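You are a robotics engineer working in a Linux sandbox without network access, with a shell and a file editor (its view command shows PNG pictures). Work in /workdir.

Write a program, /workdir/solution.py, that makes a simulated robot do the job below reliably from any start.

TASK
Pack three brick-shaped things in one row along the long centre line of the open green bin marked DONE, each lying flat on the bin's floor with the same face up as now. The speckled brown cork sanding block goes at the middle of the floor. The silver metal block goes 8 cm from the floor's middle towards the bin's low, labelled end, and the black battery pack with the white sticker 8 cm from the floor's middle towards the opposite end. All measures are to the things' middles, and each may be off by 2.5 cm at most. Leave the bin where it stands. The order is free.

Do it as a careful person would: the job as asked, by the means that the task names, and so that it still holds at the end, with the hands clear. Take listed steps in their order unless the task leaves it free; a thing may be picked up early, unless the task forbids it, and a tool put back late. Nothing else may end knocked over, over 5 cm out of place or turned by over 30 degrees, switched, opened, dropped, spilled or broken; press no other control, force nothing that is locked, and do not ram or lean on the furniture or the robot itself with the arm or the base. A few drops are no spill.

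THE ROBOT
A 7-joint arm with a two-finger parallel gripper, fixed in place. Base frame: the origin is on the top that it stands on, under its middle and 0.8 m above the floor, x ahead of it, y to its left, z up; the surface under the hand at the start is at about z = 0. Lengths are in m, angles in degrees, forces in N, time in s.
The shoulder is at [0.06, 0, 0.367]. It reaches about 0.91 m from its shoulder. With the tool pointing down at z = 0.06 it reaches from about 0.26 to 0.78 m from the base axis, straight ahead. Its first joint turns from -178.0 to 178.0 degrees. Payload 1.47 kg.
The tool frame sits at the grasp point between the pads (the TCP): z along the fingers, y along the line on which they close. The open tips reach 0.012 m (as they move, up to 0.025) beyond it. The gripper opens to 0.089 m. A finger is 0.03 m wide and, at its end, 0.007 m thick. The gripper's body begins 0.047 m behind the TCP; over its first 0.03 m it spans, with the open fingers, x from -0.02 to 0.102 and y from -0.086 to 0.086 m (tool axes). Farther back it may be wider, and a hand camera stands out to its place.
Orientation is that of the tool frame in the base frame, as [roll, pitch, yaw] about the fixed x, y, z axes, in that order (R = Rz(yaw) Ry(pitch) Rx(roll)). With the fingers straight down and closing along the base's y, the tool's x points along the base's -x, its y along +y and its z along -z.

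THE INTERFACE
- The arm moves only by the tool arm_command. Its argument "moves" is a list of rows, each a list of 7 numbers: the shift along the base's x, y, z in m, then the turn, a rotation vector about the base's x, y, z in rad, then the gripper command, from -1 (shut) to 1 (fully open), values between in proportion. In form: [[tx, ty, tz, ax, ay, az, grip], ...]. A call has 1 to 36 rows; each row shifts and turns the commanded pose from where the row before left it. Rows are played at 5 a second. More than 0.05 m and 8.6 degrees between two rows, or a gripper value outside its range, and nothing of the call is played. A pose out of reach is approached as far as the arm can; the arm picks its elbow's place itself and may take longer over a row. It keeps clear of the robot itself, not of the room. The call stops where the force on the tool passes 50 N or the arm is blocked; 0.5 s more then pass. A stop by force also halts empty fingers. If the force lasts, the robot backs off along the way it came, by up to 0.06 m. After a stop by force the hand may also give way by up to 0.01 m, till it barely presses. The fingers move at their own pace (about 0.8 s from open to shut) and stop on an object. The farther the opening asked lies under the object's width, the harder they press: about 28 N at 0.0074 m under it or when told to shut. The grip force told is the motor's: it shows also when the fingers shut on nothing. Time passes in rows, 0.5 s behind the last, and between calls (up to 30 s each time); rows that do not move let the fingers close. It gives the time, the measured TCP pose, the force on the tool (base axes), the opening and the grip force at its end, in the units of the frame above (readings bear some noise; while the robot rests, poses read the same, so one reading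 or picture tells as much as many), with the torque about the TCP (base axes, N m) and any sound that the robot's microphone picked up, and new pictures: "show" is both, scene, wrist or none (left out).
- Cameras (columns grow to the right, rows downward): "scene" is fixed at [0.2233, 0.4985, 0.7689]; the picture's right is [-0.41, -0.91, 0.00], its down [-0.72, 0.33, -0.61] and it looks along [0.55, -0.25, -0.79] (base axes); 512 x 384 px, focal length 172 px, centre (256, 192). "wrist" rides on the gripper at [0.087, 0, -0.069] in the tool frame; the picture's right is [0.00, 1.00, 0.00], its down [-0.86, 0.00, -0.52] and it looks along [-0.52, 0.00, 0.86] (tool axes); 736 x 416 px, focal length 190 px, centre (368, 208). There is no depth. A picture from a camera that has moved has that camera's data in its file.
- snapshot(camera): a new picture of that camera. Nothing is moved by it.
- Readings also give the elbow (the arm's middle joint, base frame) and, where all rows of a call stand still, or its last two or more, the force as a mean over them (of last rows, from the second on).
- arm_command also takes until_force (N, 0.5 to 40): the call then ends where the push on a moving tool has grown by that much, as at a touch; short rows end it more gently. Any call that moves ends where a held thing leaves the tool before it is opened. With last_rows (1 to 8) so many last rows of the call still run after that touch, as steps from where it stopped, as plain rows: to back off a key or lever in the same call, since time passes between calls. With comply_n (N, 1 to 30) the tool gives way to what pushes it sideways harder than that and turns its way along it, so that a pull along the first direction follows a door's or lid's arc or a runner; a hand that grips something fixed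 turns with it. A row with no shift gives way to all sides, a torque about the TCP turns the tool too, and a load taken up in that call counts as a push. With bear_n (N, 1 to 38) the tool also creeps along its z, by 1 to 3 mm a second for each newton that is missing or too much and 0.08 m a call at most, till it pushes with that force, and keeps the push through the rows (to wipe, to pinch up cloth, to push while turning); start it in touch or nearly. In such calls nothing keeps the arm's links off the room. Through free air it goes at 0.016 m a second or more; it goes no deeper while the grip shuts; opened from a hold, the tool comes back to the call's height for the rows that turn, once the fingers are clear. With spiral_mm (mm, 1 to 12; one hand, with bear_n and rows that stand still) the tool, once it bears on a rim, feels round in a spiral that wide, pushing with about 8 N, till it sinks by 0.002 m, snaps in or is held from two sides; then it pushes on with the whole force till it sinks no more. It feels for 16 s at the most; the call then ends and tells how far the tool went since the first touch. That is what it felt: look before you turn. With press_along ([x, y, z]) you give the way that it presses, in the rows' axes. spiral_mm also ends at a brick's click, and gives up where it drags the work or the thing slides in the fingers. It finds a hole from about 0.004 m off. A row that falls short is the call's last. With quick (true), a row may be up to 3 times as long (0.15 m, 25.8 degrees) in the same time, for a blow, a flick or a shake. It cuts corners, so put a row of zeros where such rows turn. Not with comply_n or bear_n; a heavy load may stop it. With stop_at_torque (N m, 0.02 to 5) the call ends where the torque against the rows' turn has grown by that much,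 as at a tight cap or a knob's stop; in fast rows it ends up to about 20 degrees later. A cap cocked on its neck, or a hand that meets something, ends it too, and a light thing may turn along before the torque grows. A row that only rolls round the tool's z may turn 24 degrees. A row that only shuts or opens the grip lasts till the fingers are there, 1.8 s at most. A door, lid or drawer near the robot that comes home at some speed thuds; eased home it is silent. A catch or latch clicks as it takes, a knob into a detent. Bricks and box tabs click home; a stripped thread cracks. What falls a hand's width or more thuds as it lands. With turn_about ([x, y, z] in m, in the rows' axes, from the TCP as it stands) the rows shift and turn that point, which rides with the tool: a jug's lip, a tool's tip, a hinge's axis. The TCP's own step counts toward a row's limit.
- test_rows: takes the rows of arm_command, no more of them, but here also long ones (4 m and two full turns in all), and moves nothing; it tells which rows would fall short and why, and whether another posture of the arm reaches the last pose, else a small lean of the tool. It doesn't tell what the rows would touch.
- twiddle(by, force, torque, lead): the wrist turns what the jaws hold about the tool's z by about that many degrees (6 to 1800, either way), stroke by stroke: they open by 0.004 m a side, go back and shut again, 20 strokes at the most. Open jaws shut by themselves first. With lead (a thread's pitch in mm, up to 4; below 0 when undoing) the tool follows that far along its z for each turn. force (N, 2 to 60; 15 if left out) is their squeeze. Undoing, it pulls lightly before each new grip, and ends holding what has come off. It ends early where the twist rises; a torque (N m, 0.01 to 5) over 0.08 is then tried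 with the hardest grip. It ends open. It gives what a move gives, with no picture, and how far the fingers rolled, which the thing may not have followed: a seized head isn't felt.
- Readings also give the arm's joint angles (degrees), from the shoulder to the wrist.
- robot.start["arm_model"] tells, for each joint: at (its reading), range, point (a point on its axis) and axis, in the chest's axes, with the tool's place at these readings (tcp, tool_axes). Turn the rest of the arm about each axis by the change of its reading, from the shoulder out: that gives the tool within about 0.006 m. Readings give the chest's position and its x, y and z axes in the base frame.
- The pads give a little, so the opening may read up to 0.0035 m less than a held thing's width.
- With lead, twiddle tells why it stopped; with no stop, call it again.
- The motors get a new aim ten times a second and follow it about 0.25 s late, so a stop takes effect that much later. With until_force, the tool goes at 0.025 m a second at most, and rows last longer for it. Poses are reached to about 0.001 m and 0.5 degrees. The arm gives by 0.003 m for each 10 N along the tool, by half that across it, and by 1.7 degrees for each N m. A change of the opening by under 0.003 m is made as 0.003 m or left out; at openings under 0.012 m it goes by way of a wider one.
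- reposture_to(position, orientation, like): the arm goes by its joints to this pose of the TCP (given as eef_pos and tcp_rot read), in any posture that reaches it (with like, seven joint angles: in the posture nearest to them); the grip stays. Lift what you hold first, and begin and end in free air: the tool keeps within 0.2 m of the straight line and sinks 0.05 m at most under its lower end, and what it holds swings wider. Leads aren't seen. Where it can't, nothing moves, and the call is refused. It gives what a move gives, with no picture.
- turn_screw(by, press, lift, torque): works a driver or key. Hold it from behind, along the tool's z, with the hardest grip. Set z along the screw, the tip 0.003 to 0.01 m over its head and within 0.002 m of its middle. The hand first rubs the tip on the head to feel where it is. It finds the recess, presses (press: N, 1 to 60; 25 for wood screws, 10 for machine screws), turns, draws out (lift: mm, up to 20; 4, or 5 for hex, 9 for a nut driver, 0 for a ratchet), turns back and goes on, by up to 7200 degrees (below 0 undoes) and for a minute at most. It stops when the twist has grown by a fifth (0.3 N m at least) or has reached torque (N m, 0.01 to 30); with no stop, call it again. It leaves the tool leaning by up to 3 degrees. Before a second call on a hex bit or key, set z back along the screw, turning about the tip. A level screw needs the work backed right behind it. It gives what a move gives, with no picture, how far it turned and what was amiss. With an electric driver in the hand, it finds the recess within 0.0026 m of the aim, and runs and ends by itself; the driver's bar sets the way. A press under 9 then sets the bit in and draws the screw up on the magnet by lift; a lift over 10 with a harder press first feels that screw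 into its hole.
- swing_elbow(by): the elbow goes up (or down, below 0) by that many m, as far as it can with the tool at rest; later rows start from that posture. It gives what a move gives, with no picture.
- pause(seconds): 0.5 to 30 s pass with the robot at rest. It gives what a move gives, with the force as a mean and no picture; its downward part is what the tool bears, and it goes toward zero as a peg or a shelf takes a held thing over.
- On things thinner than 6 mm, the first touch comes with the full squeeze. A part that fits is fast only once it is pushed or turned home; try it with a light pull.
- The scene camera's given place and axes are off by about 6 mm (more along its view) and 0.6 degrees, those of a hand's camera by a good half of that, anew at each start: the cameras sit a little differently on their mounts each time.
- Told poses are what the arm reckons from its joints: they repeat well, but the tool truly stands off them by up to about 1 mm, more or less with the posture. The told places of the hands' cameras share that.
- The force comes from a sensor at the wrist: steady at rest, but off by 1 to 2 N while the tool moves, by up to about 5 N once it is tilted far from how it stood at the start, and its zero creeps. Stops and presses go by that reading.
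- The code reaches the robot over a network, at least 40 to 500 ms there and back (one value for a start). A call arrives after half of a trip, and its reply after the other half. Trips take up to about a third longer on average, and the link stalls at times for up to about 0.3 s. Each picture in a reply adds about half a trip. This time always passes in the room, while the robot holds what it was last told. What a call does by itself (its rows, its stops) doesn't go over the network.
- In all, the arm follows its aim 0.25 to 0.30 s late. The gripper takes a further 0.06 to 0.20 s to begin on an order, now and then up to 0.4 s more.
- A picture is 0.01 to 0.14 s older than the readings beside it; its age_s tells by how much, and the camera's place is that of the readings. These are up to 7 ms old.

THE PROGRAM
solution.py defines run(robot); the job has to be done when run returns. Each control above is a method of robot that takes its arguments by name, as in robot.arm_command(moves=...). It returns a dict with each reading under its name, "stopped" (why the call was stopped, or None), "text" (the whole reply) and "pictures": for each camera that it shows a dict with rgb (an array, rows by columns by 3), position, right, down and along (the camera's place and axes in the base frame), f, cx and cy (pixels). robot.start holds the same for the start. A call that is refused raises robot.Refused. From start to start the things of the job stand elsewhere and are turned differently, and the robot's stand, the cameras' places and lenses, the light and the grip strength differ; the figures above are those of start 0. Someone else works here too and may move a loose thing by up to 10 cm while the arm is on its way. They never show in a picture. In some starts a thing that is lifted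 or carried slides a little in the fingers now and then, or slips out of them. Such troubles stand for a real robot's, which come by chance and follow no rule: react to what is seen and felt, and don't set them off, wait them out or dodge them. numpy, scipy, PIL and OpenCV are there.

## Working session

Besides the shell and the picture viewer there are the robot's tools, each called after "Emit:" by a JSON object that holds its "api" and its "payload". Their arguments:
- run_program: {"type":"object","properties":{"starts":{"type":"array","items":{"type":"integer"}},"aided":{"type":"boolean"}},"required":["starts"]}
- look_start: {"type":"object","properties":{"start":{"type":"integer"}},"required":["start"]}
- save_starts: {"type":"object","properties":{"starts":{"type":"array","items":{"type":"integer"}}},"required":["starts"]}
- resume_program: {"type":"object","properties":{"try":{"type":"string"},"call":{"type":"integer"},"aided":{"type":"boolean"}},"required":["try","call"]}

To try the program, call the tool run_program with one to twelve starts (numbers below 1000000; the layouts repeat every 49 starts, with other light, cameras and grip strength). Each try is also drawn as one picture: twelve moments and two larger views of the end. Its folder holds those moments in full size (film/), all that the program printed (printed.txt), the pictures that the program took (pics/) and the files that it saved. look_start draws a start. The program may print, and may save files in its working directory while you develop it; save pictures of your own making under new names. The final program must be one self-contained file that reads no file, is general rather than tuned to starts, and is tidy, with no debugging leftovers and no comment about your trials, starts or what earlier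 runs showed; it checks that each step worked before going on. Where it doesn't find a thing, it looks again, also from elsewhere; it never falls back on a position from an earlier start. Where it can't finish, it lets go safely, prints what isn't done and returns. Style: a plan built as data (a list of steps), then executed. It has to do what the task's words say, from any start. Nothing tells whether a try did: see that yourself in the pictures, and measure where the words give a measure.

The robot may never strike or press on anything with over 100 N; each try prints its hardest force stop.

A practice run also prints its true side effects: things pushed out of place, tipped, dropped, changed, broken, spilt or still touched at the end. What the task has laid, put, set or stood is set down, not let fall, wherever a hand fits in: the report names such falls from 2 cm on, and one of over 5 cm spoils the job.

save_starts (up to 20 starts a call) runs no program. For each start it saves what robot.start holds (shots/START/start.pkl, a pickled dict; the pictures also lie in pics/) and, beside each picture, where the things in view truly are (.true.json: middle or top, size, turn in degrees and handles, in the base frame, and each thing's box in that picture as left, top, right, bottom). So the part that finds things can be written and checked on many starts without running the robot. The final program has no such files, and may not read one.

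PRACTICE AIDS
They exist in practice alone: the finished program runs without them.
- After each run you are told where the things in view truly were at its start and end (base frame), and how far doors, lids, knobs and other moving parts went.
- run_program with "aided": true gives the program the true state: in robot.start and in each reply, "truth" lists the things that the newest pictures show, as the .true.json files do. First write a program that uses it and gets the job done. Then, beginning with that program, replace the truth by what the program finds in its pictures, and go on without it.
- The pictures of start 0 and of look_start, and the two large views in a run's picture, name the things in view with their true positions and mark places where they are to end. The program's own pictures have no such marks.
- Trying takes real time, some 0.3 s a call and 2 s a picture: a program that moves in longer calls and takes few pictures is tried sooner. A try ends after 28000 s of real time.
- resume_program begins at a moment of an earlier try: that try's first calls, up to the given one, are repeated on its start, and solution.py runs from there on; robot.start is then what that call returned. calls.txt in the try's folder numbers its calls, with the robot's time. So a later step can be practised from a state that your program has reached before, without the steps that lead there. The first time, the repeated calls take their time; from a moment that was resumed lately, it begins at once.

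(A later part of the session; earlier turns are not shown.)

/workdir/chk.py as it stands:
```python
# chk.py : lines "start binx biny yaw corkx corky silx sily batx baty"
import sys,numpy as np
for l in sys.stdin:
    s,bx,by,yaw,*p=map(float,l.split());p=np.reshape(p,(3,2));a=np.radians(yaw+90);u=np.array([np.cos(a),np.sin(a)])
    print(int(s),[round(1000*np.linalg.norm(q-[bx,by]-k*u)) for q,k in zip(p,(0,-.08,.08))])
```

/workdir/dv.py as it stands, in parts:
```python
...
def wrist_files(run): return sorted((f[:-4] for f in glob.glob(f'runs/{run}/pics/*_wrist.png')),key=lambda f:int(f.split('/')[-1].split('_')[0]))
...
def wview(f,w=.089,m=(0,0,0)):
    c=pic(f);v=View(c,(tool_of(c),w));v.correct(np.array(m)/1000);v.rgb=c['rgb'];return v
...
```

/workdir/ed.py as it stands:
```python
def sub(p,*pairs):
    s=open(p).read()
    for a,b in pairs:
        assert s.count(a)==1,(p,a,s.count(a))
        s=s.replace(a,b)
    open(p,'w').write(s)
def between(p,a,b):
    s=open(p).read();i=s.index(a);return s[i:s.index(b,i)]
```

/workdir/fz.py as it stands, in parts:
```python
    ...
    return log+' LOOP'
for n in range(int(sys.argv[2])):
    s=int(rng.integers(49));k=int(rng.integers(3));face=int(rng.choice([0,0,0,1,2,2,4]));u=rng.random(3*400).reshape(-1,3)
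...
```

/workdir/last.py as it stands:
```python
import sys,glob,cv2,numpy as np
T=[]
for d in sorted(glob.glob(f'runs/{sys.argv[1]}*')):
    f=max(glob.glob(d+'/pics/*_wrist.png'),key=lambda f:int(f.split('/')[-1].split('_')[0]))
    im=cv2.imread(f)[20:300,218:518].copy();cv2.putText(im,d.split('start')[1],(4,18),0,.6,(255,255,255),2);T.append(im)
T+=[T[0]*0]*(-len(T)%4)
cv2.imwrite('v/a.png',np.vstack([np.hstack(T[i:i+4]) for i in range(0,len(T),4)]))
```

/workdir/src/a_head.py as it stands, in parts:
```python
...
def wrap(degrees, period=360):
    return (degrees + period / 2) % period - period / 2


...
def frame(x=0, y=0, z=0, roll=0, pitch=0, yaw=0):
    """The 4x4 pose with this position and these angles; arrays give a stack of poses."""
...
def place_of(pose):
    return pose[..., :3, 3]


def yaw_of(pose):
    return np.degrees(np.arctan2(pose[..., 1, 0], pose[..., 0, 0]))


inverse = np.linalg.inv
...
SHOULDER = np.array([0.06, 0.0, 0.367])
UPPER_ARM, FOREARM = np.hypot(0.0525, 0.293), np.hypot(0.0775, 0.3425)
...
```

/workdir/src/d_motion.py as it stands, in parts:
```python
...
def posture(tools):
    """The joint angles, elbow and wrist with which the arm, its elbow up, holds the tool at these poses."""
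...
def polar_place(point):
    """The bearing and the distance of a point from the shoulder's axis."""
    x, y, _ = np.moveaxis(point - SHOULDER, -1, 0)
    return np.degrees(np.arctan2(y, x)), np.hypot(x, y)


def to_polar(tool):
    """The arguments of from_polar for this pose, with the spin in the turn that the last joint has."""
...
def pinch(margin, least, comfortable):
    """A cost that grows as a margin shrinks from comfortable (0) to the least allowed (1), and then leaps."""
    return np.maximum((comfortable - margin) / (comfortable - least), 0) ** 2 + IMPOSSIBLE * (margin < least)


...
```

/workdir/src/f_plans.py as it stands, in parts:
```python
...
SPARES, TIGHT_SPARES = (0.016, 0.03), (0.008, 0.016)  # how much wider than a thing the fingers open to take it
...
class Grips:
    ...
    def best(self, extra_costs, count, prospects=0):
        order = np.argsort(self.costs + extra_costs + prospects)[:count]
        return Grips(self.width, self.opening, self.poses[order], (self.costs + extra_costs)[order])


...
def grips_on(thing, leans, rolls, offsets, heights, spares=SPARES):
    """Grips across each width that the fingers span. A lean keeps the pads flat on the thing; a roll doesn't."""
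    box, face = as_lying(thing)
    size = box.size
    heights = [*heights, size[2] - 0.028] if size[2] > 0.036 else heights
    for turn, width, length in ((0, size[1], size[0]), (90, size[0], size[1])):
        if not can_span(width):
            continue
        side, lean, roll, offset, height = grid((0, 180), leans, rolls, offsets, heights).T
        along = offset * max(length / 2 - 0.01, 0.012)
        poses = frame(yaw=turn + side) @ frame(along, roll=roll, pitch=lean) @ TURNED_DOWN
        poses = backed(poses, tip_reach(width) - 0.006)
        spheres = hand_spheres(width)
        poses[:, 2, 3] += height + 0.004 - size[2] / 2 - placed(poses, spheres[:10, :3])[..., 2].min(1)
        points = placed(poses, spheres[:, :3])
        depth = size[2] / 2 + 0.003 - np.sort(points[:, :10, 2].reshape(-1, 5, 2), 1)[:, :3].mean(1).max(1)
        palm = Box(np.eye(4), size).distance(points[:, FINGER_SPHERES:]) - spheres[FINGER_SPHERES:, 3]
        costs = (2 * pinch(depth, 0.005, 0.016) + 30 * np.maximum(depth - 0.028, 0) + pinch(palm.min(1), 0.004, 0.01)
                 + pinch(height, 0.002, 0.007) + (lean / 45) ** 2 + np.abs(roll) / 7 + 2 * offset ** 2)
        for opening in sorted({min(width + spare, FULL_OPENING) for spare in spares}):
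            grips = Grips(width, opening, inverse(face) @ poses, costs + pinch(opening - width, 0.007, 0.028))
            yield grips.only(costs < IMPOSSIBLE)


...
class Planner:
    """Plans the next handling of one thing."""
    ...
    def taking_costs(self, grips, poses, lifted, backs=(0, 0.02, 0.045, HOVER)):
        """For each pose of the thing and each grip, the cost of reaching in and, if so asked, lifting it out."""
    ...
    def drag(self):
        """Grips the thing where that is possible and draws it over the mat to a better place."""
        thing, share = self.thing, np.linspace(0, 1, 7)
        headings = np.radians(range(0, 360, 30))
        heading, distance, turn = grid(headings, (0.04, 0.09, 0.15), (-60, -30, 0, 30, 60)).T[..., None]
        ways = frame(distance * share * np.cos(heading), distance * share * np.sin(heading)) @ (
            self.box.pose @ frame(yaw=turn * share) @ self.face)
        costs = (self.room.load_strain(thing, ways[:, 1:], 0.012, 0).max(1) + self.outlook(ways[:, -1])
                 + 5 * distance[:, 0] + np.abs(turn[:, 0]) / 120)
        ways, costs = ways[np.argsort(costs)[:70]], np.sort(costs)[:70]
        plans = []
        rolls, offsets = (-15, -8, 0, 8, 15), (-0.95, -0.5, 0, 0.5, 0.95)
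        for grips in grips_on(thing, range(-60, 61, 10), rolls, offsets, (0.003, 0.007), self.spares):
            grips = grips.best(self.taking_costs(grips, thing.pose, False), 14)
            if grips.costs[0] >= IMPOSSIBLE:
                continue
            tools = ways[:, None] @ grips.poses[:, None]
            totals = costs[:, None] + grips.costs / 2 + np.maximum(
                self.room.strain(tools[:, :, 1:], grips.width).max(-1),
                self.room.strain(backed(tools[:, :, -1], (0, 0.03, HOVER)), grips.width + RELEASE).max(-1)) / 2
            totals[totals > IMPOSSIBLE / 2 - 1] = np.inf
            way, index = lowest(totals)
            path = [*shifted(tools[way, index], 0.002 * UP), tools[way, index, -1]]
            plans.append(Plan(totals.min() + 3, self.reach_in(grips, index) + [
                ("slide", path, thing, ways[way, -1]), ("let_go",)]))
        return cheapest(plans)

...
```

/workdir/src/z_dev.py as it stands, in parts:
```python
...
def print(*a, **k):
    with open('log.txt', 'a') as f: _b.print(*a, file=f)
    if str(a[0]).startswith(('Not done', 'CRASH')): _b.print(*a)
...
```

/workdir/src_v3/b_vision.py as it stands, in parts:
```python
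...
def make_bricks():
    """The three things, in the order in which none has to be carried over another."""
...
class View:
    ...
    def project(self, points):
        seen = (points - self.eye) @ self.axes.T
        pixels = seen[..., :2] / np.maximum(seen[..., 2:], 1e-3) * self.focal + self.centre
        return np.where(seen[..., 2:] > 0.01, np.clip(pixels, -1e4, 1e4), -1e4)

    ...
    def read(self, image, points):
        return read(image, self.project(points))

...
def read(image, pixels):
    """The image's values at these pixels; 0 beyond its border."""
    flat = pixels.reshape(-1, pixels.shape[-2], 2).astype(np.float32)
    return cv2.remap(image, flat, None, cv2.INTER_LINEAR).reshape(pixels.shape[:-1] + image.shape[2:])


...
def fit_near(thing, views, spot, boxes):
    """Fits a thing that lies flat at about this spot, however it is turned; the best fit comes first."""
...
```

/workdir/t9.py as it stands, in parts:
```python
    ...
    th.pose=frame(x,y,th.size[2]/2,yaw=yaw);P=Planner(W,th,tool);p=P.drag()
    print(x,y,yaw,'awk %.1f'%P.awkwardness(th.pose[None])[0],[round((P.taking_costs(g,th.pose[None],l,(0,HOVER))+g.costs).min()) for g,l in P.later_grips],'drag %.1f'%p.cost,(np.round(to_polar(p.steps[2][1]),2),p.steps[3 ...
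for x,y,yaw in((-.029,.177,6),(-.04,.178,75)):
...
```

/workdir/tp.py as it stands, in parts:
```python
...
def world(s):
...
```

```bash
cd /workdir; python chk.py <<'E'
175 .371 .144 -34 .37 .138 .317 .082 .42 .213
176 .279 -.322 83 .282 -.323 .357 -.332 .194 -.31
177 .285 .243 -17 .284 .237 .259 .161 .309 .32
178 .317 .064 65 .323 .06 .396 .03 .242 .098
179 .034 -.333 -180 .035 -.328 .034 -.25 .034 -.419
180 .398 .088 -126 .398 .089 .327 .138 .468 .039
181 .39 -.289 150 .392 -.284 .433 -.216 .347 -.362
182 .317 .197 157 .317 .202 .351 .275 .284 .119
183 .309 -.387 11 .31 -.392 .325 -.471 .291 -.299
184 .34 .205 -26 .34 .201 .303 .127 .377 .283
185 .187 -.392 -5 .185 -.4 .183 -.475 .193 -.307
186 .068 -.314 -71 .07 -.315 -.013 -.342 .149 -.286
E
python last.py 037
```

```text
175 [6, 10, 5]
176 [3, 1, 6]
177 [6, 6, 1]
178 [7, 6, 3]
179 [5, 3, 6]
180 [1, 7, 6]
181 [5, 5, 5]
182 [5, 5, 5]
183 [5, 6, 10]
184 [4, 6, 6]
185 [8, 4, 5]
186 [2, 6, 6]
```

View /workdir/v/a.png

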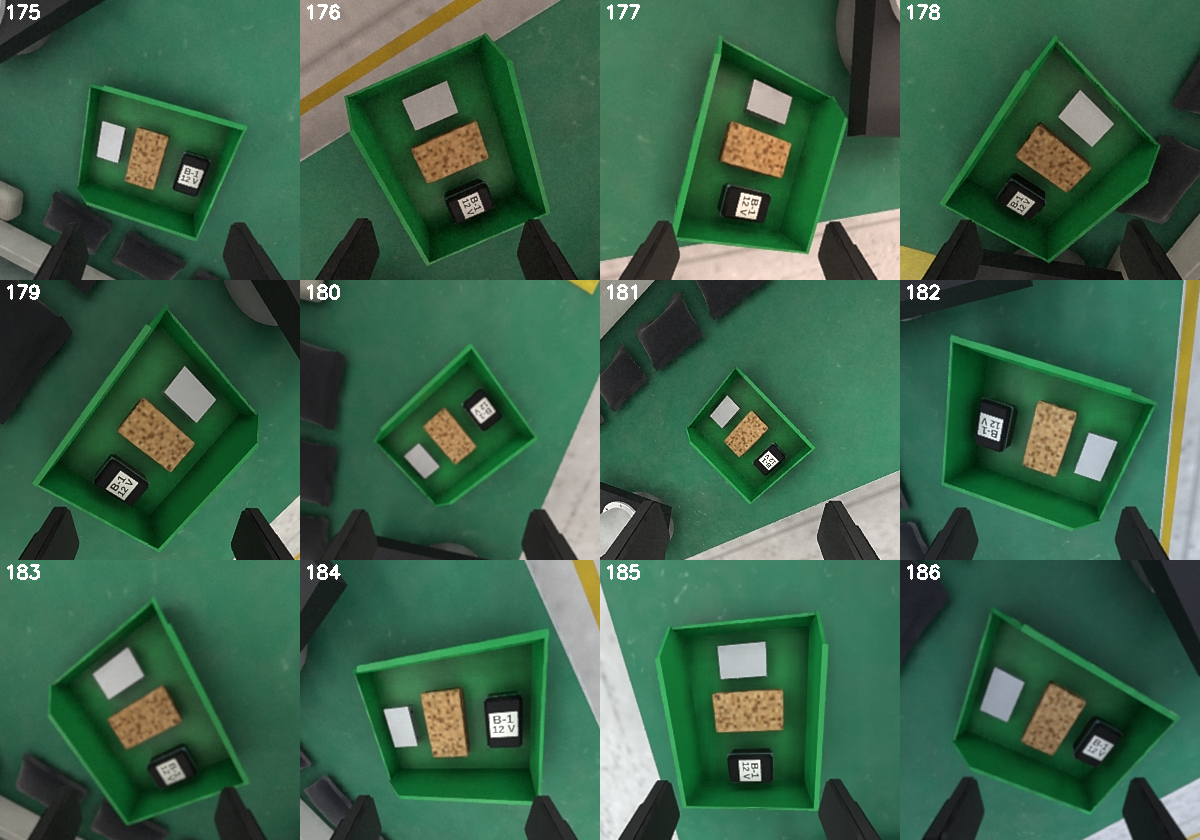

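Emit:
{"api": "run_program", "payload": {"starts": [187,188,189,190,191,192,193,194,195,196,197,198]}}

```text
start 187: the program ran to its end; ended at 235 s after 167 calls; force stops 0; side effects: none; picture: runs/038_start187/film.png
truly, at the start (base frame, m): sanding block middle [0.221, -0.685, 0.015], turned 0.0 degrees; riveted parts bin top [0.103, -0.297, 0.004], turned -100.0 degrees; hinge block middle [0.334, -0.555, 0.011], turned -90.0 degrees; battery pack middle [0.32, -0.166, 0.023], turned 136.0 degrees; parts bin middle [0.103, -0.297, 0.045], turned -100.0 degrees
truly, at the end (base frame, m): sanding block middle [0.099, -0.297, 0.019], turned -100.0 degrees; riveted parts bin top [0.103, -0.297, 0.004], turned -100.0 degrees; hinge block middle [0.019, -0.282, 0.015], turned -100.0 degrees; battery pack middle [0.185, -0.311, 0.027], turned -10.0 degrees; parts bin middle [0.103, -0.297, 0.045], turned -100.0 degrees; air cell middle [-0.198, -0.371, 0.017]; air cell middle [-0.198, -0.171, 0.017]; upholstery bench first drawer middle [0.213, -0.47, -0.124], slid to 0.011 (shut 0.0, open 0.331); air cell middle [-0.198, -0.57, 0.017]
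truly, parts that move: upholstery bench first drawer slides from 0 (shut) to 331 (open) mm: 11 at the start, 11 to 11 on the way, 11 at the end
Packing the cork sanding block: the cork sanding block slipped out of the fingers; planning anew.
Packing the silver block: the silver block slipped out of the fingers; planning anew.
Packing the silver block: the silver block slipped out of the fingers; planning anew.
All three things lie in their places in the bin.

start 188: the program ran to its end; ended at 170 s after 113 calls; force stops 0; side effects: none; picture: runs/038_start188/film.png
truly, at the start (base frame, m): sanding block middle [0.592, 0.048, 0.015], turned 90.0 degrees; riveted parts bin top [0.319, 0.214, 0.004], turned 87.0 degrees; hinge block middle [0.776, 0.191, 0.011], turned 0.0 degrees; battery pack middle [0.356, 0.374, 0.023], turned -8.0 degrees; air cell middle [0.42, -0.148, 0.017]; parts bin middle [0.319, 0.214, 0.045], turned 87.0 degrees; air cell middle [0.221, -0.148, 0.017]; air cell middle [0.62, -0.148, 0.017]
truly, at the end (base frame, m): sanding block middle [0.322, 0.216, 0.019], turned 87.0 degrees; riveted parts bin top [0.319, 0.214, 0.004], turned 87.0 degrees; hinge block middle [0.402, 0.209, 0.015], turned 87.0 degrees; battery pack middle [0.234, 0.22, 0.027], turned -3.0 degrees; parts bin middle [0.319, 0.214, 0.045], turned 87.0 degrees; air cell middle [0.221, -0.148, 0.017]; air cell middle [0.42, -0.148, 0.017]; upholstery bench first drawer middle [0.52, 0.263, -0.124], slid to 0.011 (shut 0.0, open 0.331)
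truly, parts that move: upholstery bench first drawer slides from 0 (shut) to 331 (open) mm: 11 at the start, 11 to 11 on the way, 11 at the end
All three things lie in their places in the bin.

start 189: the program ran to its end; ended at 148 s after 105 calls; force stops 0; side effects: none; picture: runs/038_start189/film.png
truly, at the start (base frame, m): sanding block middle [0.58, -0.2, 0.015], turned 90.0 degrees; riveted parts bin top [0.298, -0.13, 0.004], turned 90.0 degrees; hinge block middle [0.611, -0.086, 0.011], turned 0.0 degrees; battery pack middle [0.293, 0.142, 0.023], turned 160.0 degrees; parts bin middle [0.298, -0.13, 0.045], turned 90.0 degrees; air cell middle [0.37, -0.398, 0.017]; air cell middle [0.57, -0.398, 0.017]
truly, at the end (base frame, m): sanding block middle [0.301, -0.131, 0.019], turned 90.0 degrees; riveted parts bin top [0.298, -0.13, 0.004], turned 90.0 degrees; hinge block middle [0.383, -0.13, 0.015], turned -91.0 degrees; battery pack middle [0.211, -0.13, 0.027], turned 179.0 degrees; parts bin middle [0.298, -0.13, 0.045], turned 90.0 degrees; air cell middle [0.37, -0.398, 0.017]; air cell middle [0.171, -0.398, 0.017]; upholstery bench first drawer middle [0.47, 0.013, -0.124], slid to 0.011 (shut 0.0, open 0.331); air cell middle [0.57, -0.398, 0.017]
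truly, parts that move: upholstery bench first drawer slides from 0 (shut) to 331 (open) mm: 11 at the start, 11 to 11 on the way, 11 at the end
All three things lie in their places in the bin.

start 190: the program ran to its end; ended at 347 s after 206 calls; force stops 0; side effects: none; picture: runs/038_start190/film.png
truly, at the start (base frame, m): sanding block middle [0.055, -0.176, 0.015], turned 0.0 degrees; riveted parts bin top [0.037, 0.393, 0.004], turned -180.0 degrees; hinge block middle [0.201, -0.152, 0.011], turned -90.0 degrees; battery pack middle [0.199, 0.477, 0.023], turned -94.0 degrees; air cell middle [-0.198, 0.43, 0.017]; parts bin middle [0.037, 0.393, 0.045], turned -180.0 degrees; air cell middle [-0.198, 0.23, 0.017]; neck pad middle [-0.23, 0.65, 0.025]
truly, at the end (base frame, m): sanding block middle [0.039, 0.399, 0.019], turned 0.0 degrees; riveted parts bin top [0.037, 0.393, 0.004], turned -180.0 degrees; hinge block middle [0.035, 0.478, 0.015], turned 0.0 degrees; battery pack middle [0.038, 0.31, 0.027], turned -90.0 degrees; parts bin middle [0.037, 0.393, 0.045], turned -180.0 degrees; air cell middle [-0.198, 0.43, 0.017]; air cell middle [-0.198, 0.23, 0.017]; neck pad middle [-0.23, 0.65, 0.025]
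truly, parts that move: upholstery bench first drawer slides from 0 (shut) to 331 (open) mm: 11 at the start, 11 to 11 on the way, 11 at the end
All three things lie in their places in the bin.

start 191: the program ran to its end; ended at 333 s after 193 calls; force stops 0; side effects: none; picture: runs/038_start191/film.png
truly, at the start (base frame, m): sanding block middle [0.753, -0.444, 0.015], turned 45.0 degrees; riveted parts bin top [0.489, -0.188, 0.004], turned 121.0 degrees; hinge block middle [0.827, -0.286, 0.011], turned -45.0 degrees; battery pack middle [0.272, -0.037, 0.023], turned -127.0 degrees; parts bin middle [0.489, -0.188, 0.045], turned 121.0 degrees
truly, at the end (base frame, m): sanding block middle [0.493, -0.184, 0.019], turned -59.0 degrees; riveted parts bin top [0.489, -0.188, 0.004], turned 121.0 degrees; hinge block middle [0.561, -0.143, 0.015], turned -58.0 degrees; battery pack middle [0.417, -0.233, 0.027], turned -149.0 degrees; parts bin middle [0.489, -0.188, 0.045], turned 121.0 degrees
Packing the battery pack: the battery pack slipped out of the fingers; planning anew.
Packing the cork sanding block: stopped in row 2: the force on the tool changed by as much as was asked; planning anew.
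All three things lie in their places in the bin.

start 192: the program ran to its end; ended at 178 s after 113 calls; force stops 0; side effects: none; picture: runs/038_start192/film.png
truly, at the start (base frame, m): sanding block middle [0.513, -0.351, 0.015], turned 45.0 degrees; riveted parts bin top [0.352, -0.201, 0.004], turned 149.0 degrees; hinge block middle [0.523, -0.094, 0.011], turned -45.0 degrees; battery pack middle [0.271, 0.06, 0.023], turned 6.0 degrees
truly, at the end (base frame, m): sanding block middle [0.358, -0.197, 0.019], turned -31.0 degrees; riveted parts bin top [0.352, -0.201, 0.004], turned 149.0 degrees; hinge block middle [0.396, -0.128, 0.015], turned -31.0 degrees; battery pack middle [0.31, -0.274, 0.027], turned 60.0 degrees; parts bin middle [0.352, -0.201, 0.045], turned 149.0 degrees
truly, parts that move: upholstery bench first drawer slides from 0 (shut) to 331 (open) mm: 11 at the start, 11 to 11 on the way, 11 at the end
Packing the silver block: stopped in row 2: the force on the tool changed by as much as was asked; planning anew.
All three things lie in their places in the bin.

start 193: the program ran to its end; ended at 201 s after 133 calls; force stops 0; side effects: none; picture: runs/038_start193/film.png
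truly, at the start (base frame, m): sanding block middle [0.097, -0.564, 0.015], turned 0.0 degrees; riveted parts bin top [0.228, -0.236, 0.004], turned -76.0 degrees; hinge block middle [0.315, -0.592, 0.011], turned -90.0 degrees; battery pack middle [0.168, 0.186, 0.023], turned 2.0 degrees; parts bin middle [0.228, -0.236, 0.045], turned -76.0 degrees
truly, at the end (base frame, m): sanding block middle [0.228, -0.235, 0.019], turned -77.0 degrees; riveted parts bin top [0.228, -0.236, 0.004], turned -76.0 degrees; hinge block middle [0.145, -0.256, 0.015], turned -76.0 degrees; battery pack middle [0.311, -0.214, 0.027], turned 14.0 degrees; parts bin middle [0.228, -0.236, 0.045], turned -76.0 degrees
truly, parts that move: upholstery bench first drawer slides from 0 (shut) to 331 (open) mm: 11 at the start, 11 to 11 on the way, 11 at the end
Packing the battery pack: the battery pack slipped out of the fingers; planning anew.
All three things lie in their places in the bin.

start 194: the program ran to its end; ended at 179 s after 107 calls; force stops 0; side effects: none; picture: runs/038_start194/film.png
truly, at the start (base frame, m): sanding block middle [0.216, -0.121, 0.015], turned -90.0 degrees; riveted parts bin top [0.583, -0.027, 0.004], turned 52.0 degrees; hinge block middle [0.121, -0.153, 0.011], turned 180.0 degrees; battery pack middle [0.591, -0.247, 0.023], turned -70.0 degrees; upholstery bench first drawer middle [0.33, -0.213, -0.124], slid to 0.011 (shut 0.0, open 0.331); parts bin middle [0.583, -0.027, 0.045], turned 52.0 degrees
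truly, at the end (base frame, m): sanding block middle [0.587, -0.03, 0.019], turned -128.0 degrees; riveted parts bin top [0.583, -0.027, 0.004], turned 52.0 degrees; hinge block middle [0.65, -0.078, 0.015], turned 52.0 degrees; battery pack middle [0.517, 0.026, 0.027], turned -38.0 degrees; parts bin middle [0.583, -0.027, 0.045], turned 52.0 degrees; air cell middle [0.629, 0.198, 0.017]; air cell middle [0.43, 0.198, 0.017]; neck pad middle [0.85, 0.23, 0.025]
truly, parts that move: upholstery bench first drawer slides from 0 (shut) to 331 (open) mm: 11 at the start, 11 to 11 on the way, 11 at the end
All three things lie in their places in the bin.

start 195: the program ran to its end; ended at 143 s after 91 calls; force stops 0; side effects: none; picture: runs/038_start195/film.png
truly, at the start (base frame, m): sanding block middle [0.029, -0.682, 0.015], turned 0.0 degrees; riveted parts bin top [0.098, -0.389, 0.004], turned -63.0 degrees; hinge block middle [0.126, -0.654, 0.011], turned -90.0 degrees; battery pack middle [0.164, -0.133, 0.023], turned -12.0 degrees; air cell middle [-0.198, -0.57, 0.017]; air cell middle [-0.198, -0.37, 0.017]; parts bin middle [0.098, -0.389, 0.045], turned -63.0 degrees; air cell middle [-0.198, -0.77, 0.017]; air cell middle [-0.198, -0.17, 0.017]
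truly, at the end (base frame, m): sanding block middle [0.094, -0.391, 0.019], turned 117.0 degrees; riveted parts bin top [0.098, -0.389, 0.004], turned -63.0 degrees; hinge block middle [0.023, -0.427, 0.015], turned -63.0 degrees; battery pack middle [0.172, -0.352, 0.027], turned -153.0 degrees; parts bin middle [0.098, -0.389, 0.045], turned -63.0 degrees; air cell middle [-0.198, -0.37, 0.017]; air cell middle [-0.198, -0.57, 0.017]
All three things lie in their places in the bin.

start 196: the program ran to its end; ended at 464 s after 297 calls; force stops 0; side effects: none; picture: runs/038_start196/film.png
truly, at the start (base frame, m): sanding block middle [0.648, 0.049, 0.015], turned 90.0 degrees; riveted parts bin top [0.312, 0.105, 0.004], turned -23.0 degrees; hinge block middle [0.86, 0.239, 0.011], turned 0.0 degrees; battery pack middle [0.172, 0.385, 0.023], turned 56.0 degrees; parts bin middle [0.312, 0.105, 0.045], turned -23.0 degrees
truly, at the end (base frame, m): sanding block middle [0.312, 0.106, 0.019], turned 157.0 degrees; riveted parts bin top [0.312, 0.105, 0.004], turned -23.0 degrees; hinge block middle [0.938, 0.186, 0.011], turned 5.0 degrees; battery pack middle [0.346, 0.186, 0.027], turned 67.0 degrees; parts bin middle [0.312, 0.105, 0.045], turned -23.0 degrees; air cell middle [0.42, -0.148, 0.017]; air cell middle [0.221, -0.148, 0.017]; air cell middle [0.62, -0.148, 0.017]
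truly, parts that move: upholstery bench first drawer slides from 0 (shut) to 331 (open) mm: 11 at the start, 11 to 11 on the way, 11 at the end
Packing the silver block: the silver block isn't where it was; planning anew.
Not done: the silver block isn't in its place.

start 197: the program ran to its end; ended at 159 s after 105 calls; force stops 0; side effects: none; picture: runs/038_start197/film.png
truly, at the start (base frame, m): sanding block middle [0.1, -0.583, 0.015], turned 0.0 degrees; riveted parts bin top [0.268, -0.253, 0.004], turned -82.0 degrees; hinge block middle [0.267, -0.594, 0.011], turned -90.0 degrees; battery pack middle [0.171, 0.18, 0.023], turned 16.0 degrees; parts bin middle [0.268, -0.253, 0.045], turned -82.0 degrees
truly, at the end (base frame, m): sanding block middle [0.263, -0.254, 0.019], turned -82.0 degrees; riveted parts bin top [0.268, -0.253, 0.004], turned -82.0 degrees; hinge block middle [0.183, -0.265, 0.015], turned -82.0 degrees; battery pack middle [0.346, -0.242, 0.027], turned 7.0 degrees; parts bin middle [0.268, -0.253, 0.045], turned -82.0 degrees; upholstery bench first drawer middle [0.213, -0.37, -0.124], slid to 0.011 (shut 0.0, open 0.331)
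truly, parts that move: upholstery bench first drawer slides from 0 (shut) to 331 (open) mm: 11 at the start, 11 to 11 on the way, 11 at the end
All three things lie in their places in the bin.

start 198: the program ran to its end; ended at 148 s after 92 calls; force stops 0; side effects: none; picture: runs/038_start198/film.png
truly, at the start (base frame, m): sanding block middle [0.68, 0.059, 0.015], turned 90.0 degrees; riveted parts bin top [0.41, 0.272, 0.004], turned 71.0 degrees; hinge block middle [0.65, 0.245, 0.011], turned 0.0 degrees; battery pack middle [0.096, 0.276, 0.023], turned -22.0 degrees; parts bin middle [0.41, 0.272, 0.045], turned 71.0 degrees
truly, at the end (base frame, m): sanding block middle [0.414, 0.271, 0.019], turned 72.0 degrees; riveted parts bin top [0.41, 0.272, 0.004], turned 71.0 degrees; hinge block middle [0.488, 0.246, 0.015], turned 71.0 degrees; battery pack middle [0.335, 0.306, 0.027], turned 162.0 degrees; parts bin middle [0.41, 0.272, 0.045], turned 71.0 degrees; upholstery bench first drawer middle [0.47, 0.213, -0.124], slid to 0.011 (shut 0.0, open 0.331)
truly, parts that move: upholstery bench first drawer slides from 0 (shut) to 331 (open) mm: 11 at the start, 11 to 11 on the way, 11 at the end
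All three things lie in their places in the bin.
```

```bash
cd /workdir; export OMP_NUM_THREADS=1; python chk.py <<'E'
187 .103 -.297 -100 .099 -.297 .019 -.282 .185 -.311
188 .319 .214 87 .322 .216 .402 .209 .234 .22
189 .298 -.13 90 .301 -.131 .383 -.13 .211 -.13
190 .037 .393 -180 .039 .399 .035 .478 .038 .31
191 .489 -.188 121 .493 -.184 .561 -.143 .417 -.233
192 .352 -.201 149 .358 -.197 .396 -.128 .31 -.274
193 .228 -.236 -76 .228 -.235 .145 -.256 .311 -.214
194 .583 -.027 52 .587 -.03 .65 -.078 .517 .026
195 .098 -.389 -63 .094 -.391 .023 -.427 .172 -.352
197 .268 -.253 -82 .263 -.254 .183 -.265 .346 -.242
198 .41 .272 71 .414 .271 .488 .246 .335 .306
E
cat > t10.py <<'E'
exec(open('dv.py').read())
th=make_bricks()[2];calls={int(l.split()[0]):l.split()[1] for l in open('runs/038_start196/calls.txt') if l[0].isdigit()}
for f in wrist_files('038_start196'):
    v=wview(f);best=None
    for spot in((.86,.239),(.9,.21),(.938,.186)):
        if v.project(np.array([[*spot,.01]]))[0].min()<10 or np.linalg.norm(v.eye[:2]-spot)>.45: continue
        r=fit_near(th,[v],np.array([*spot,.011]),[])[0]
        if best is None or r.merit>best.merit: best=r
    n=int(f.split('/')[-1].split('_')[0])
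    if best and best.merit>.6: print(n,calls.get(n),place_of(best.pose)[:2],round(wrap(yaw_of(best.pose),180)),'s%.2f'%best.support,'R%.3f'%polar_place(place_of(best.pose))[1],'tool',np.round(to_polar(v.hand[0]),2))
E
python t10.py; python last.py 038
```

```text
187 [4, 5, 3]
188 [4, 3, 5]
189 [3, 5, 7]
190 [6, 5, 3]
191 [6, 5, 5]
192 [7, 5, 4]
193 [1, 5, 6]
194 [5, 4, 5]
195 [4, 4, 3]
197 [5, 6, 1]
198 [4, 2, 8]
76 115.1 [0.857 0.243] 0 s0.94 R0.833 tool [16.7   0.77  0.1  30.15  0.26  0.2 ]
97 143.2 [0.927 0.191] -1 s0.89 R0.888 tool [12.2   0.81  0.16 29.67  0.03  0.04]
103 155.7 [0.927 0.191] -1 s0.96 R0.888 tool [12.29  0.77  0.08 49.99 -0.08 -0.25]
113 169.1 [0.928 0.191] 0 s0.89 R0.889 tool [12.04  0.81  0.16 30.04  0.07 -0.24]
120 181.6 [0.925 0.186] 0 s0.77 R0.885 tool [12.5   0.77  0.13 45.   -0.38 80.8 ]
128 194.5 [0.928 0.191] 0 s0.96 R0.889 tool [12.26  0.77  0.08 50.08 -0.26  0.24]
137 206.5 [0.929 0.19 ] 1 s0.90 R0.890 tool [12.    0.81  0.16 30.3  -0.09  0.03]
144 218.6 [0.926 0.186] 1 s0.77 R0.886 tool [12.49  0.77  0.13 45.09 -0.33 80.58]
152 230.1 [0.929 0.19 ] 1 s0.95 R0.890 tool [12.09  0.77  0.08 49.95  0.11 -0.11]
161 243.0 [0.93 0.19] 2 s0.91 R0.890 tool [12.01  0.82  0.16 30.2  -0.2  -0.11]
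168 254.1 [0.927 0.186] 1 s0.77 R0.886 tool [12.45  0.77  0.13 45.18  0.06 80.49]
176 264.6 [0.93 0.19] 1 s0.92 R0.890 tool [12.07  0.77  0.08 49.69  0.15  0.21]
185 279.0 [0.931 0.19 ] 2 s0.89 R0.891 tool [11.98  0.82  0.16 29.72  0.03  0.09]
190 286.9 [0.928 0.186] 2 s0.77 R0.887 tool [12.41  0.78  0.13 45.    0.04 80.77]
198 296.7 [0.931 0.19 ] 2 s0.81 R0.891 tool [12.06  0.77  0.08 49.93 -0.17  0.26]
207 310.2 [0.932 0.19 ] 3 s0.90 R0.892 tool [11.93  0.82  0.16 30.08 -0.07 -0.18]
212 319.4 [0.929 0.186] 3 s0.75 R0.888 tool [12.37  0.78  0.13 45.08 -0.5  80.47]
220 332.5 [0.932 0.19 ] 2 s0.77 R0.892 tool [11.97  0.76  0.08 50.07 -0.26 -0.03]
229 345.1 [0.933 0.19 ] 3 s0.90 R0.893 tool [11.95  0.82  0.16 30.16  0.32 -0.14]
234 350.8 [0.938 0.191] 3 s0.78 R0.899 tool [ 11.44   0.78   0.13  44.96   0.12 -80.77]
242 367.8 [0.933 0.19 ] 3 s0.77 R0.893 tool [11.87  0.77  0.08 50.08  0.38 -0.04]
251 383.9 [0.934 0.19 ] 3 s0.90 R0.894 tool [11.97  0.82  0.16 30.13  0.07  0.23]
256 393.6 [0.931 0.186] 3 s0.75 R0.890 tool [12.41  0.78  0.13 44.62 -0.12 80.87]
264 404.9 [0.933 0.19 ] 3 s0.77 R0.894 tool [11.9   0.77  0.08 50.01  0.07  0.05]
272 416.3 [0.935 0.19 ] 4 s0.90 R0.895 tool [11.85  0.82  0.16 30.14 -0.03 -0.14]
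278 431.7 [0.931 0.186] 4 s0.74 R0.891 tool [12.42  0.78  0.13 44.94 -0.48 80.53]
289 446.3 [0.935 0.19 ] 4 s0.89 R0.895 tool [11.99  0.82  0.16 29.94 -0.02  0.22]
295 463.1 [0.94  0.191] 4 s0.76 R0.900 tool [ 11.48   0.78   0.13  45.07   0.24 -80.59]
303 None [0.934 0.19 ] 3 s0.77 R0.895 tool [11.81  0.77  0.08 49.83  0.23 -0.18]
311 None [0.935 0.19 ] 5 s0.90 R0.895 tool [11.91  0.82  0.16 30.2   0.16 -0.1 ]
318 None [0.932 0.186] 4 s0.73 R0.892 tool [12.4   0.78  0.13 45.04 -0.44 80.68]
329 None [0.935 0.19 ] 5 s0.89 R0.895 tool [11.93  0.82  0.16 30.01  0.11  0.09]
336 None [0.94 0.19] 4 s0.76 R0.901 tool [ 11.5    0.78   0.13  45.29   0.17 -80.69]
```

View /workdir/v/a.png

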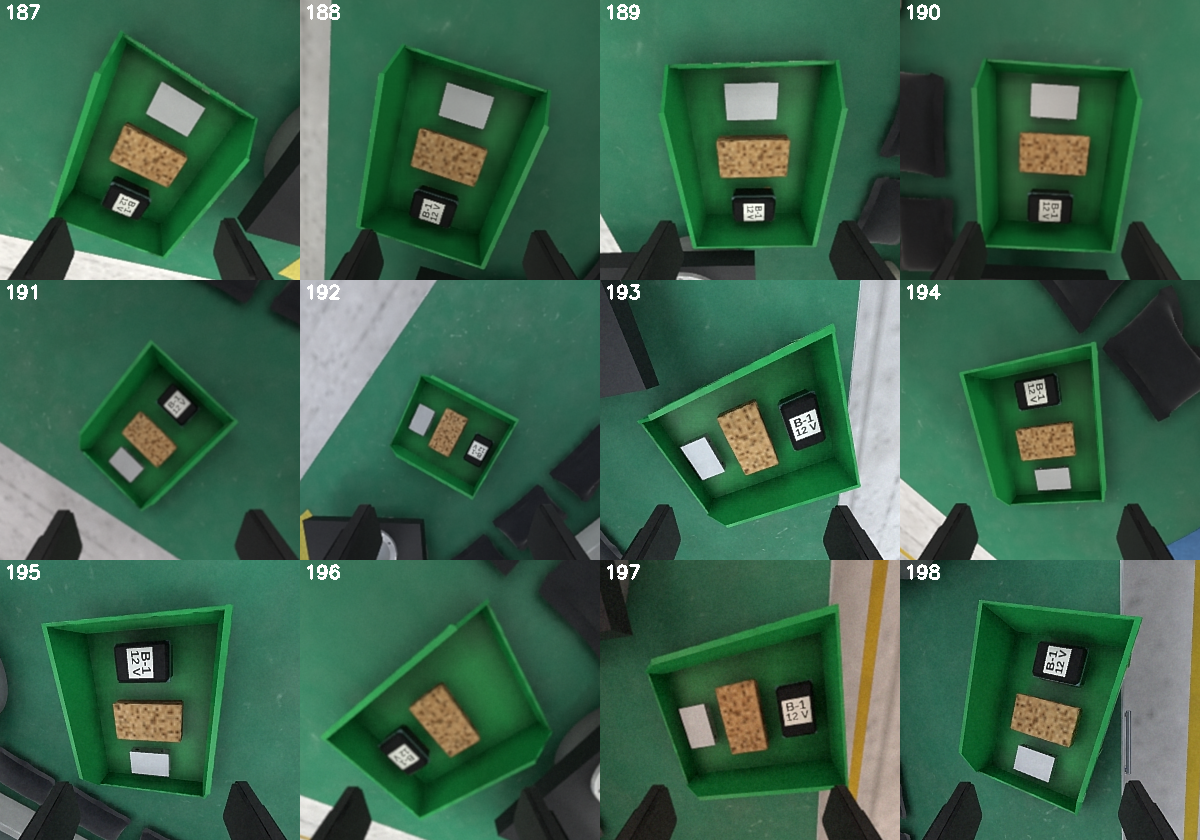

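```bash
cd /workdir; export OMP_NUM_THREADS=1; cp -r src src_v4; python - <<'E'
from ed import *
p='src/f_plans.py'
sub(p,("""        costs = (2 * pinch(depth, 0.005, 0.016) + 30 * np.maximum(depth - 0.028, 0) + pinch(palm.min(1), 0.004, 0.01)
                 + pinch(height, 0.002, 0.007) + (lean / 45) ** 2 + np.abs(roll) / 7 + 2 * offset ** 2)
""","""        overlap = np.minimum(length / 2 - np.abs(points[:, :10, turn // 90]), size[2] / 2 - points[:, :10, 2])
        costs = (2 * pinch(depth, 0.005, 0.016) + 30 * np.maximum(depth - 0.028, 0) + pinch(palm.min(1), 0.004, 0.01)
                 + pinch(height, 0.002, 0.007) + (lean / 45) ** 2 + np.abs(roll) / 7 + 2 * offset ** 2
                 + 3 * pinch(overlap.reshape(-1, 5, 2).max(1).min(1), -0.001, 0.004))
"""),("(-0.95, -0.5, 0, 0.5, 0.95)","(-1.6,-1.45, -1.3, -0.95, -0.5, 0, 0.5, 0.95, 1.3,1.45, 1.6)"))
E
cat > t11.py <<'E'
import sys
sys.argv=['x','0','0','v'];src=open('fz.py').read()
exec(src[:src.index("for n in range(int(sys.argv[2]))")])
for s,k,ps in((0,2,[(.929-d,.188,0) for d in(0,.005,.01,.015,.02,.025,.03)]),(5,0,[(-.032,.184+d,35) for d in(0,.005,.01,.015,.02)])):
  W,tool=world(s);th=W.bricks[k]
  for x,y,yaw in ps:
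    th.pose=frame(x,y,th.size[2]/2,yaw=yaw);P=Planner(W,th,tool);p=P.drag()
    print('%.3f %.3f R%.3f'%(x,y,polar_place(place_of(th.pose))[1]),'drag %.1f'%p.cost,(np.round(to_polar(p.steps[2][1]),3),np.round(1000*place_of(inverse(th.pose)@p.steps[2][1]))) if p.steps else '')
E
python t11.py; cp src/f_plans.py v/f_new.py; cp src_v4/f_plans.py src/; echo OLD; python t11.py | cut -c1-32; cp v/f_new.py src/f_plans.py
```

```text
0.929 0.188 R0.889 drag inf 
0.924 0.188 R0.884 drag 13.4 (array([13.055,  0.832,  0.029, 49.26 , -9.965, -8.478]), array([-53.,   0.,  18.]))
0.919 0.188 R0.879 drag 12.3 (array([13.017,  0.835,  0.033, 49.264, -9.936, -8.452]), array([-46.,   0.,  22.]))
0.914 0.188 R0.874 drag 11.9 (array([13.094,  0.83 ,  0.029, 49.255, -9.994, -8.504]), array([-46.,   0.,  18.]))
0.909 0.188 R0.870 drag 11.2 (array([13.036,  0.833,  0.033, 49.262, -9.95 , -8.465]), array([-37.,   0.,  22.]))
0.904 0.188 R0.865 drag 11.1 (array([ 13.114,   0.829,   0.033,  49.253, -10.009,  -8.517]), array([-37.,   0.,  22.]))
0.899 0.188 R0.860 drag 10.6 (array([13.017,  0.835,  0.033, 49.264, -9.936, -8.452]), array([-26.,   0.,  22.]))
-0.032 0.184 R0.206 drag inf 
-0.032 0.189 R0.210 drag inf 
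-0.032 0.194 R0.215 drag inf 
-0.032 0.199 R0.219 drag 11.6 (array([ 115.336,    0.248,    0.029,  -60.911,    6.588, -175.153]), array([ 3., 29.,  7.]))
-0.032 0.204 R0.224 drag 10.7 (array([ 114.636,    0.247,    0.029,  -60.948,    5.976, -174.811]), array([ 3., 23.,  7.]))
OLD
0.929 0.188 R0.889 drag inf 
0.924 0.188 R0.884 drag inf 
0.919 0.188 R0.879 drag inf 
0.914 0.188 R0.874 drag inf 
0.909 0.188 R0.870 drag 11.2 (ar
0.904 0.188 R0.865 drag 11.1 (ar
0.899 0.188 R0.860 drag 10.6 (ar
-0.032 0.184 R0.206 drag inf 
-0.032 0.189 R0.210 drag inf 
-0.032 0.194 R0.215 drag inf 
-0.032 0.199 R0.219 drag inf 
-0.032 0.204 R0.224 drag 10.7 (a
```

```bash
cd /workdir; export OMP_NUM_THREADS=1; cat > t12.py <<'E'
import sys
sys.argv=['x','0','0','v'];src=open('fz.py').read()
exec(src[:src.index("for n in range(int(sys.argv[2]))")])
W,tool=world(0);th=W.bricks[2];th.pose=frame(.929,.188,.011,yaw=0);P=Planner(W,th,tool)
for lean in(45,50,55,60):
  for roll in(-15,-8,0,8,15):
    for off in(1.3,1.45,1.6,1.75,1.9):
      for h in(.003,.005,.007):
        for g in grips_on(th,(-lean,lean),(roll,),(-off,off),(h,),SPARES[:1]):
          if len(g.costs) and g.width<.05:
            c=P.taking_costs(g,th.pose,False)+g.costs
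            if c.min()<100:
                t=th.pose@g.poses[np.argmin(c)];print(lean,roll,off,h,round(c.min(),1),'slack %.1f'%(1000*(UPPER_ARM+FOREARM-np.linalg.norm(posture(t)[2]-SHOULDER))))
E
python t12.py | head -30
```

```text
(no output)
```

```bash
cd /workdir; cp src_v4/*.py src/; cat > solution.py <<'E'
def run(robot):
    print({t['name']: t.get('tilt') for t in robot.snapshot(camera='wrist')['truth'] if 'block' in t['name'] or 'battery' in t['name']})
E
for d in 037_start180 037_start181 037_start183 038_start187; do tail -1 runs/$d/calls.txt; done
```

```text
328 521.0 s snapshot
193 279.7 s snapshot
176 323.3 s snapshot
167 235.4 s snapshot
```

Emit:
{"api": "resume_program", "payload": {"try": "037_start180", "call": 328, "aided": true}}

```text
start 180: the program ran to its end; ended at 521 s after 1 calls; force stops 0; side effects: none; picture: runs/039_start180/film.png
truly, at the start (base frame, m): sanding block middle [-0.057, 0.197, 0.015], turned -90.0 degrees; riveted parts bin top [0.398, 0.088, 0.004], turned -126.0 degrees; battery pack middle [0.284, -0.154, 0.023], turned -154.0 degrees
truly, at the end (base frame, m): sanding block middle [0.398, 0.089, 0.019], turned -126.0 degrees; riveted parts bin top [0.398, 0.088, 0.004], turned -126.0 degrees; hinge block middle [0.327, 0.138, 0.015], turned -126.0 degrees; battery pack middle [0.468, 0.039, 0.027], turned 144.0 degrees; parts bin middle [0.398, 0.088, 0.045], turned -126.0 degrees
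truly, parts that move: upholstery bench first drawer slides from 0 (shut) to 331 (open) mm: 11 at the start, 11 to 11 on the way, 11 at the end
{'sanding block': 0, 'hinge block': 0, 'battery pack': 0}
```

Emit:
{"api": "resume_program", "payload": {"try": "037_start181", "call": 193, "aided": true}}

```text
start 181: the program ran to its end; ended at 280 s after 1 calls; force stops 0; side effects: none; picture: runs/040_start181/film.png
truly, at the start (base frame, m): sanding block middle [0.268, -0.09, 0.015], turned -135.0 degrees; riveted parts bin top [0.39, -0.289, 0.004], turned 150.0 degrees; hinge block middle [0.107, -0.259, 0.011], turned 135.0 degrees; battery pack middle [0.595, -0.631, 0.023], turned 14.0 degrees; parts bin middle [0.39, -0.289, 0.045], turned 150.0 degrees; air cell middle [0.585, -0.022, 0.017]; air cell middle [0.444, 0.119, 0.017]
truly, at the end (base frame, m): sanding block middle [0.392, -0.284, 0.019], turned -30.0 degrees; riveted parts bin top [0.39, -0.289, 0.004], turned 150.0 degrees; hinge block middle [0.433, -0.216, 0.015], turned 150.0 degrees; battery pack middle [0.347, -0.362, 0.027], turned 60.0 degrees; parts bin middle [0.39, -0.289, 0.045], turned 150.0 degrees
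truly, parts that move: upholstery bench first drawer slides from 0 (shut) to 331 (open) mm: 11 at the start, 11 to 11 on the way, 11 at the end; upholstery bench second drawer slides from 0 (shut) to 331 (open) mm: 0 at the start, 0 to 0 on the way, 0 at the end
{'sanding block': 0, 'hinge block': 0, 'battery pack': 0}
```

Emit:
{"api": "resume_program", "payload": {"try": "037_start183", "call": 176, "aided": true}}

```text
start 183: the program ran to its end; ended at 324 s after 1 calls; force stops 0; side effects: none; picture: runs/041_start183/film.png
truly, at the start (base frame, m): sanding block middle [0.062, -0.205, 0.015], turned -135.0 degrees; riveted parts bin top [0.309, -0.387, 0.004], turned 11.0 degrees; hinge block middle [0.049, -0.328, 0.011], turned 135.0 degrees; battery pack middle [0.481, -0.704, 0.023], turned -53.0 degrees
truly, at the end (base frame, m): sanding block middle [0.31, -0.392, 0.019], turned -169.0 degrees; riveted parts bin top [0.309, -0.387, 0.004], turned 11.0 degrees; hinge block middle [0.325, -0.471, 0.015], turned 11.0 degrees; battery pack middle [0.291, -0.299, 0.027], turned 101.0 degrees; parts bin middle [0.309, -0.387, 0.045], turned 11.0 degrees; air cell middle [0.444, -0.163, 0.017]; air cell middle [0.585, -0.305, 0.017]; air cell middle [0.303, -0.022, 0.017]
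truly, parts that move: upholstery bench first drawer slides from 0 (shut) to 331 (open) mm: 11 at the start, 11 to 11 on the way, 11 at the end; upholstery bench second drawer slides from 0 (shut) to 331 (open) mm: 0 at the start, 0 to 0 on the way, 0 at the end
{'sanding block': 0, 'hinge block': 0, 'battery pack': 0}
```

Emit:
{"api": "resume_program", "payload": {"try": "038_start187", "call": 167, "aided": true}}

```text
start 187: the program ran to its end; ended at 236 s after 1 calls; force stops 0; side effects: none; picture: runs/042_start187/film.png
truly, at the start (base frame, m): sanding block middle [0.221, -0.685, 0.015], turned 0.0 degrees; riveted parts bin top [0.103, -0.297, 0.004], turned -100.0 degrees; hinge block middle [0.334, -0.555, 0.011], turned -90.0 degrees; battery pack middle [0.32, -0.166, 0.023], turned 136.0 degrees; parts bin middle [0.103, -0.297, 0.045], turned -100.0 degrees
truly, at the end (base frame, m): sanding block middle [0.099, -0.297, 0.019], turned -100.0 degrees; riveted parts bin top [0.103, -0.297, 0.004], turned -100.0 degrees; hinge block middle [0.019, -0.282, 0.015], turned -100.0 degrees; battery pack middle [0.185, -0.311, 0.027], turned -10.0 degrees; parts bin middle [0.103, -0.297, 0.045], turned -100.0 degrees; air cell middle [-0.198, -0.371, 0.017]; air cell middle [-0.198, -0.171, 0.017]; upholstery bench first drawer middle [0.213, -0.47, -0.124], slid to 0.011 (shut 0.0, open 0.331); air cell middle [-0.198, -0.57, 0.017]
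truly, parts that move: upholstery bench first drawer slides from 0 (shut) to 331 (open) mm: 11 at the start, 11 to 11 on the way, 11 at the end
{'sanding block': 0, 'hinge block': 0, 'battery pack': 0}
```

```bash
cd /workdir; cp final_v2.py solution.py; for d in runs/036_start163 runs/037_start180 runs/038_start198; do cmp solution.py $d/solution.py && echo same; done; python -c "import ast;ast.parse(open('solution.py').read())"; tail -18 solution.py; R="runs/03[678]_*/printed.txt"; for k in "slipped out" "stopped in row" "didn't get hold" "didn't come to rest" "Not done" "All three"; do echo "$k: tries $(grep -l "$k" $R | wc -l), times $(cat $R | grep -c "$k")"; done
```

```text
same
same
same
              else "All three things lie in their places in the bin.")


def run(robot):
    packer = Packer(robot)
    battery, cork, silver = packer.world.bricks
    plan = [
        ("survey",),
        ("inspect",),
        ("pack", battery),
        ("pack", cork),
        ("pack", silver),
        ("inspect",),
        ("put_right",),
        ("put_right",),
        ("report",),
    ]
    packer.carry_out(plan)
slipped out: tries 13, times 24
stopped in row: tries 5, times 5
didn't get hold: tries 1, times 1
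didn't come to rest: tries 1, times 2
Not done: tries 1, times 1
All three: tries 35, times 35
```

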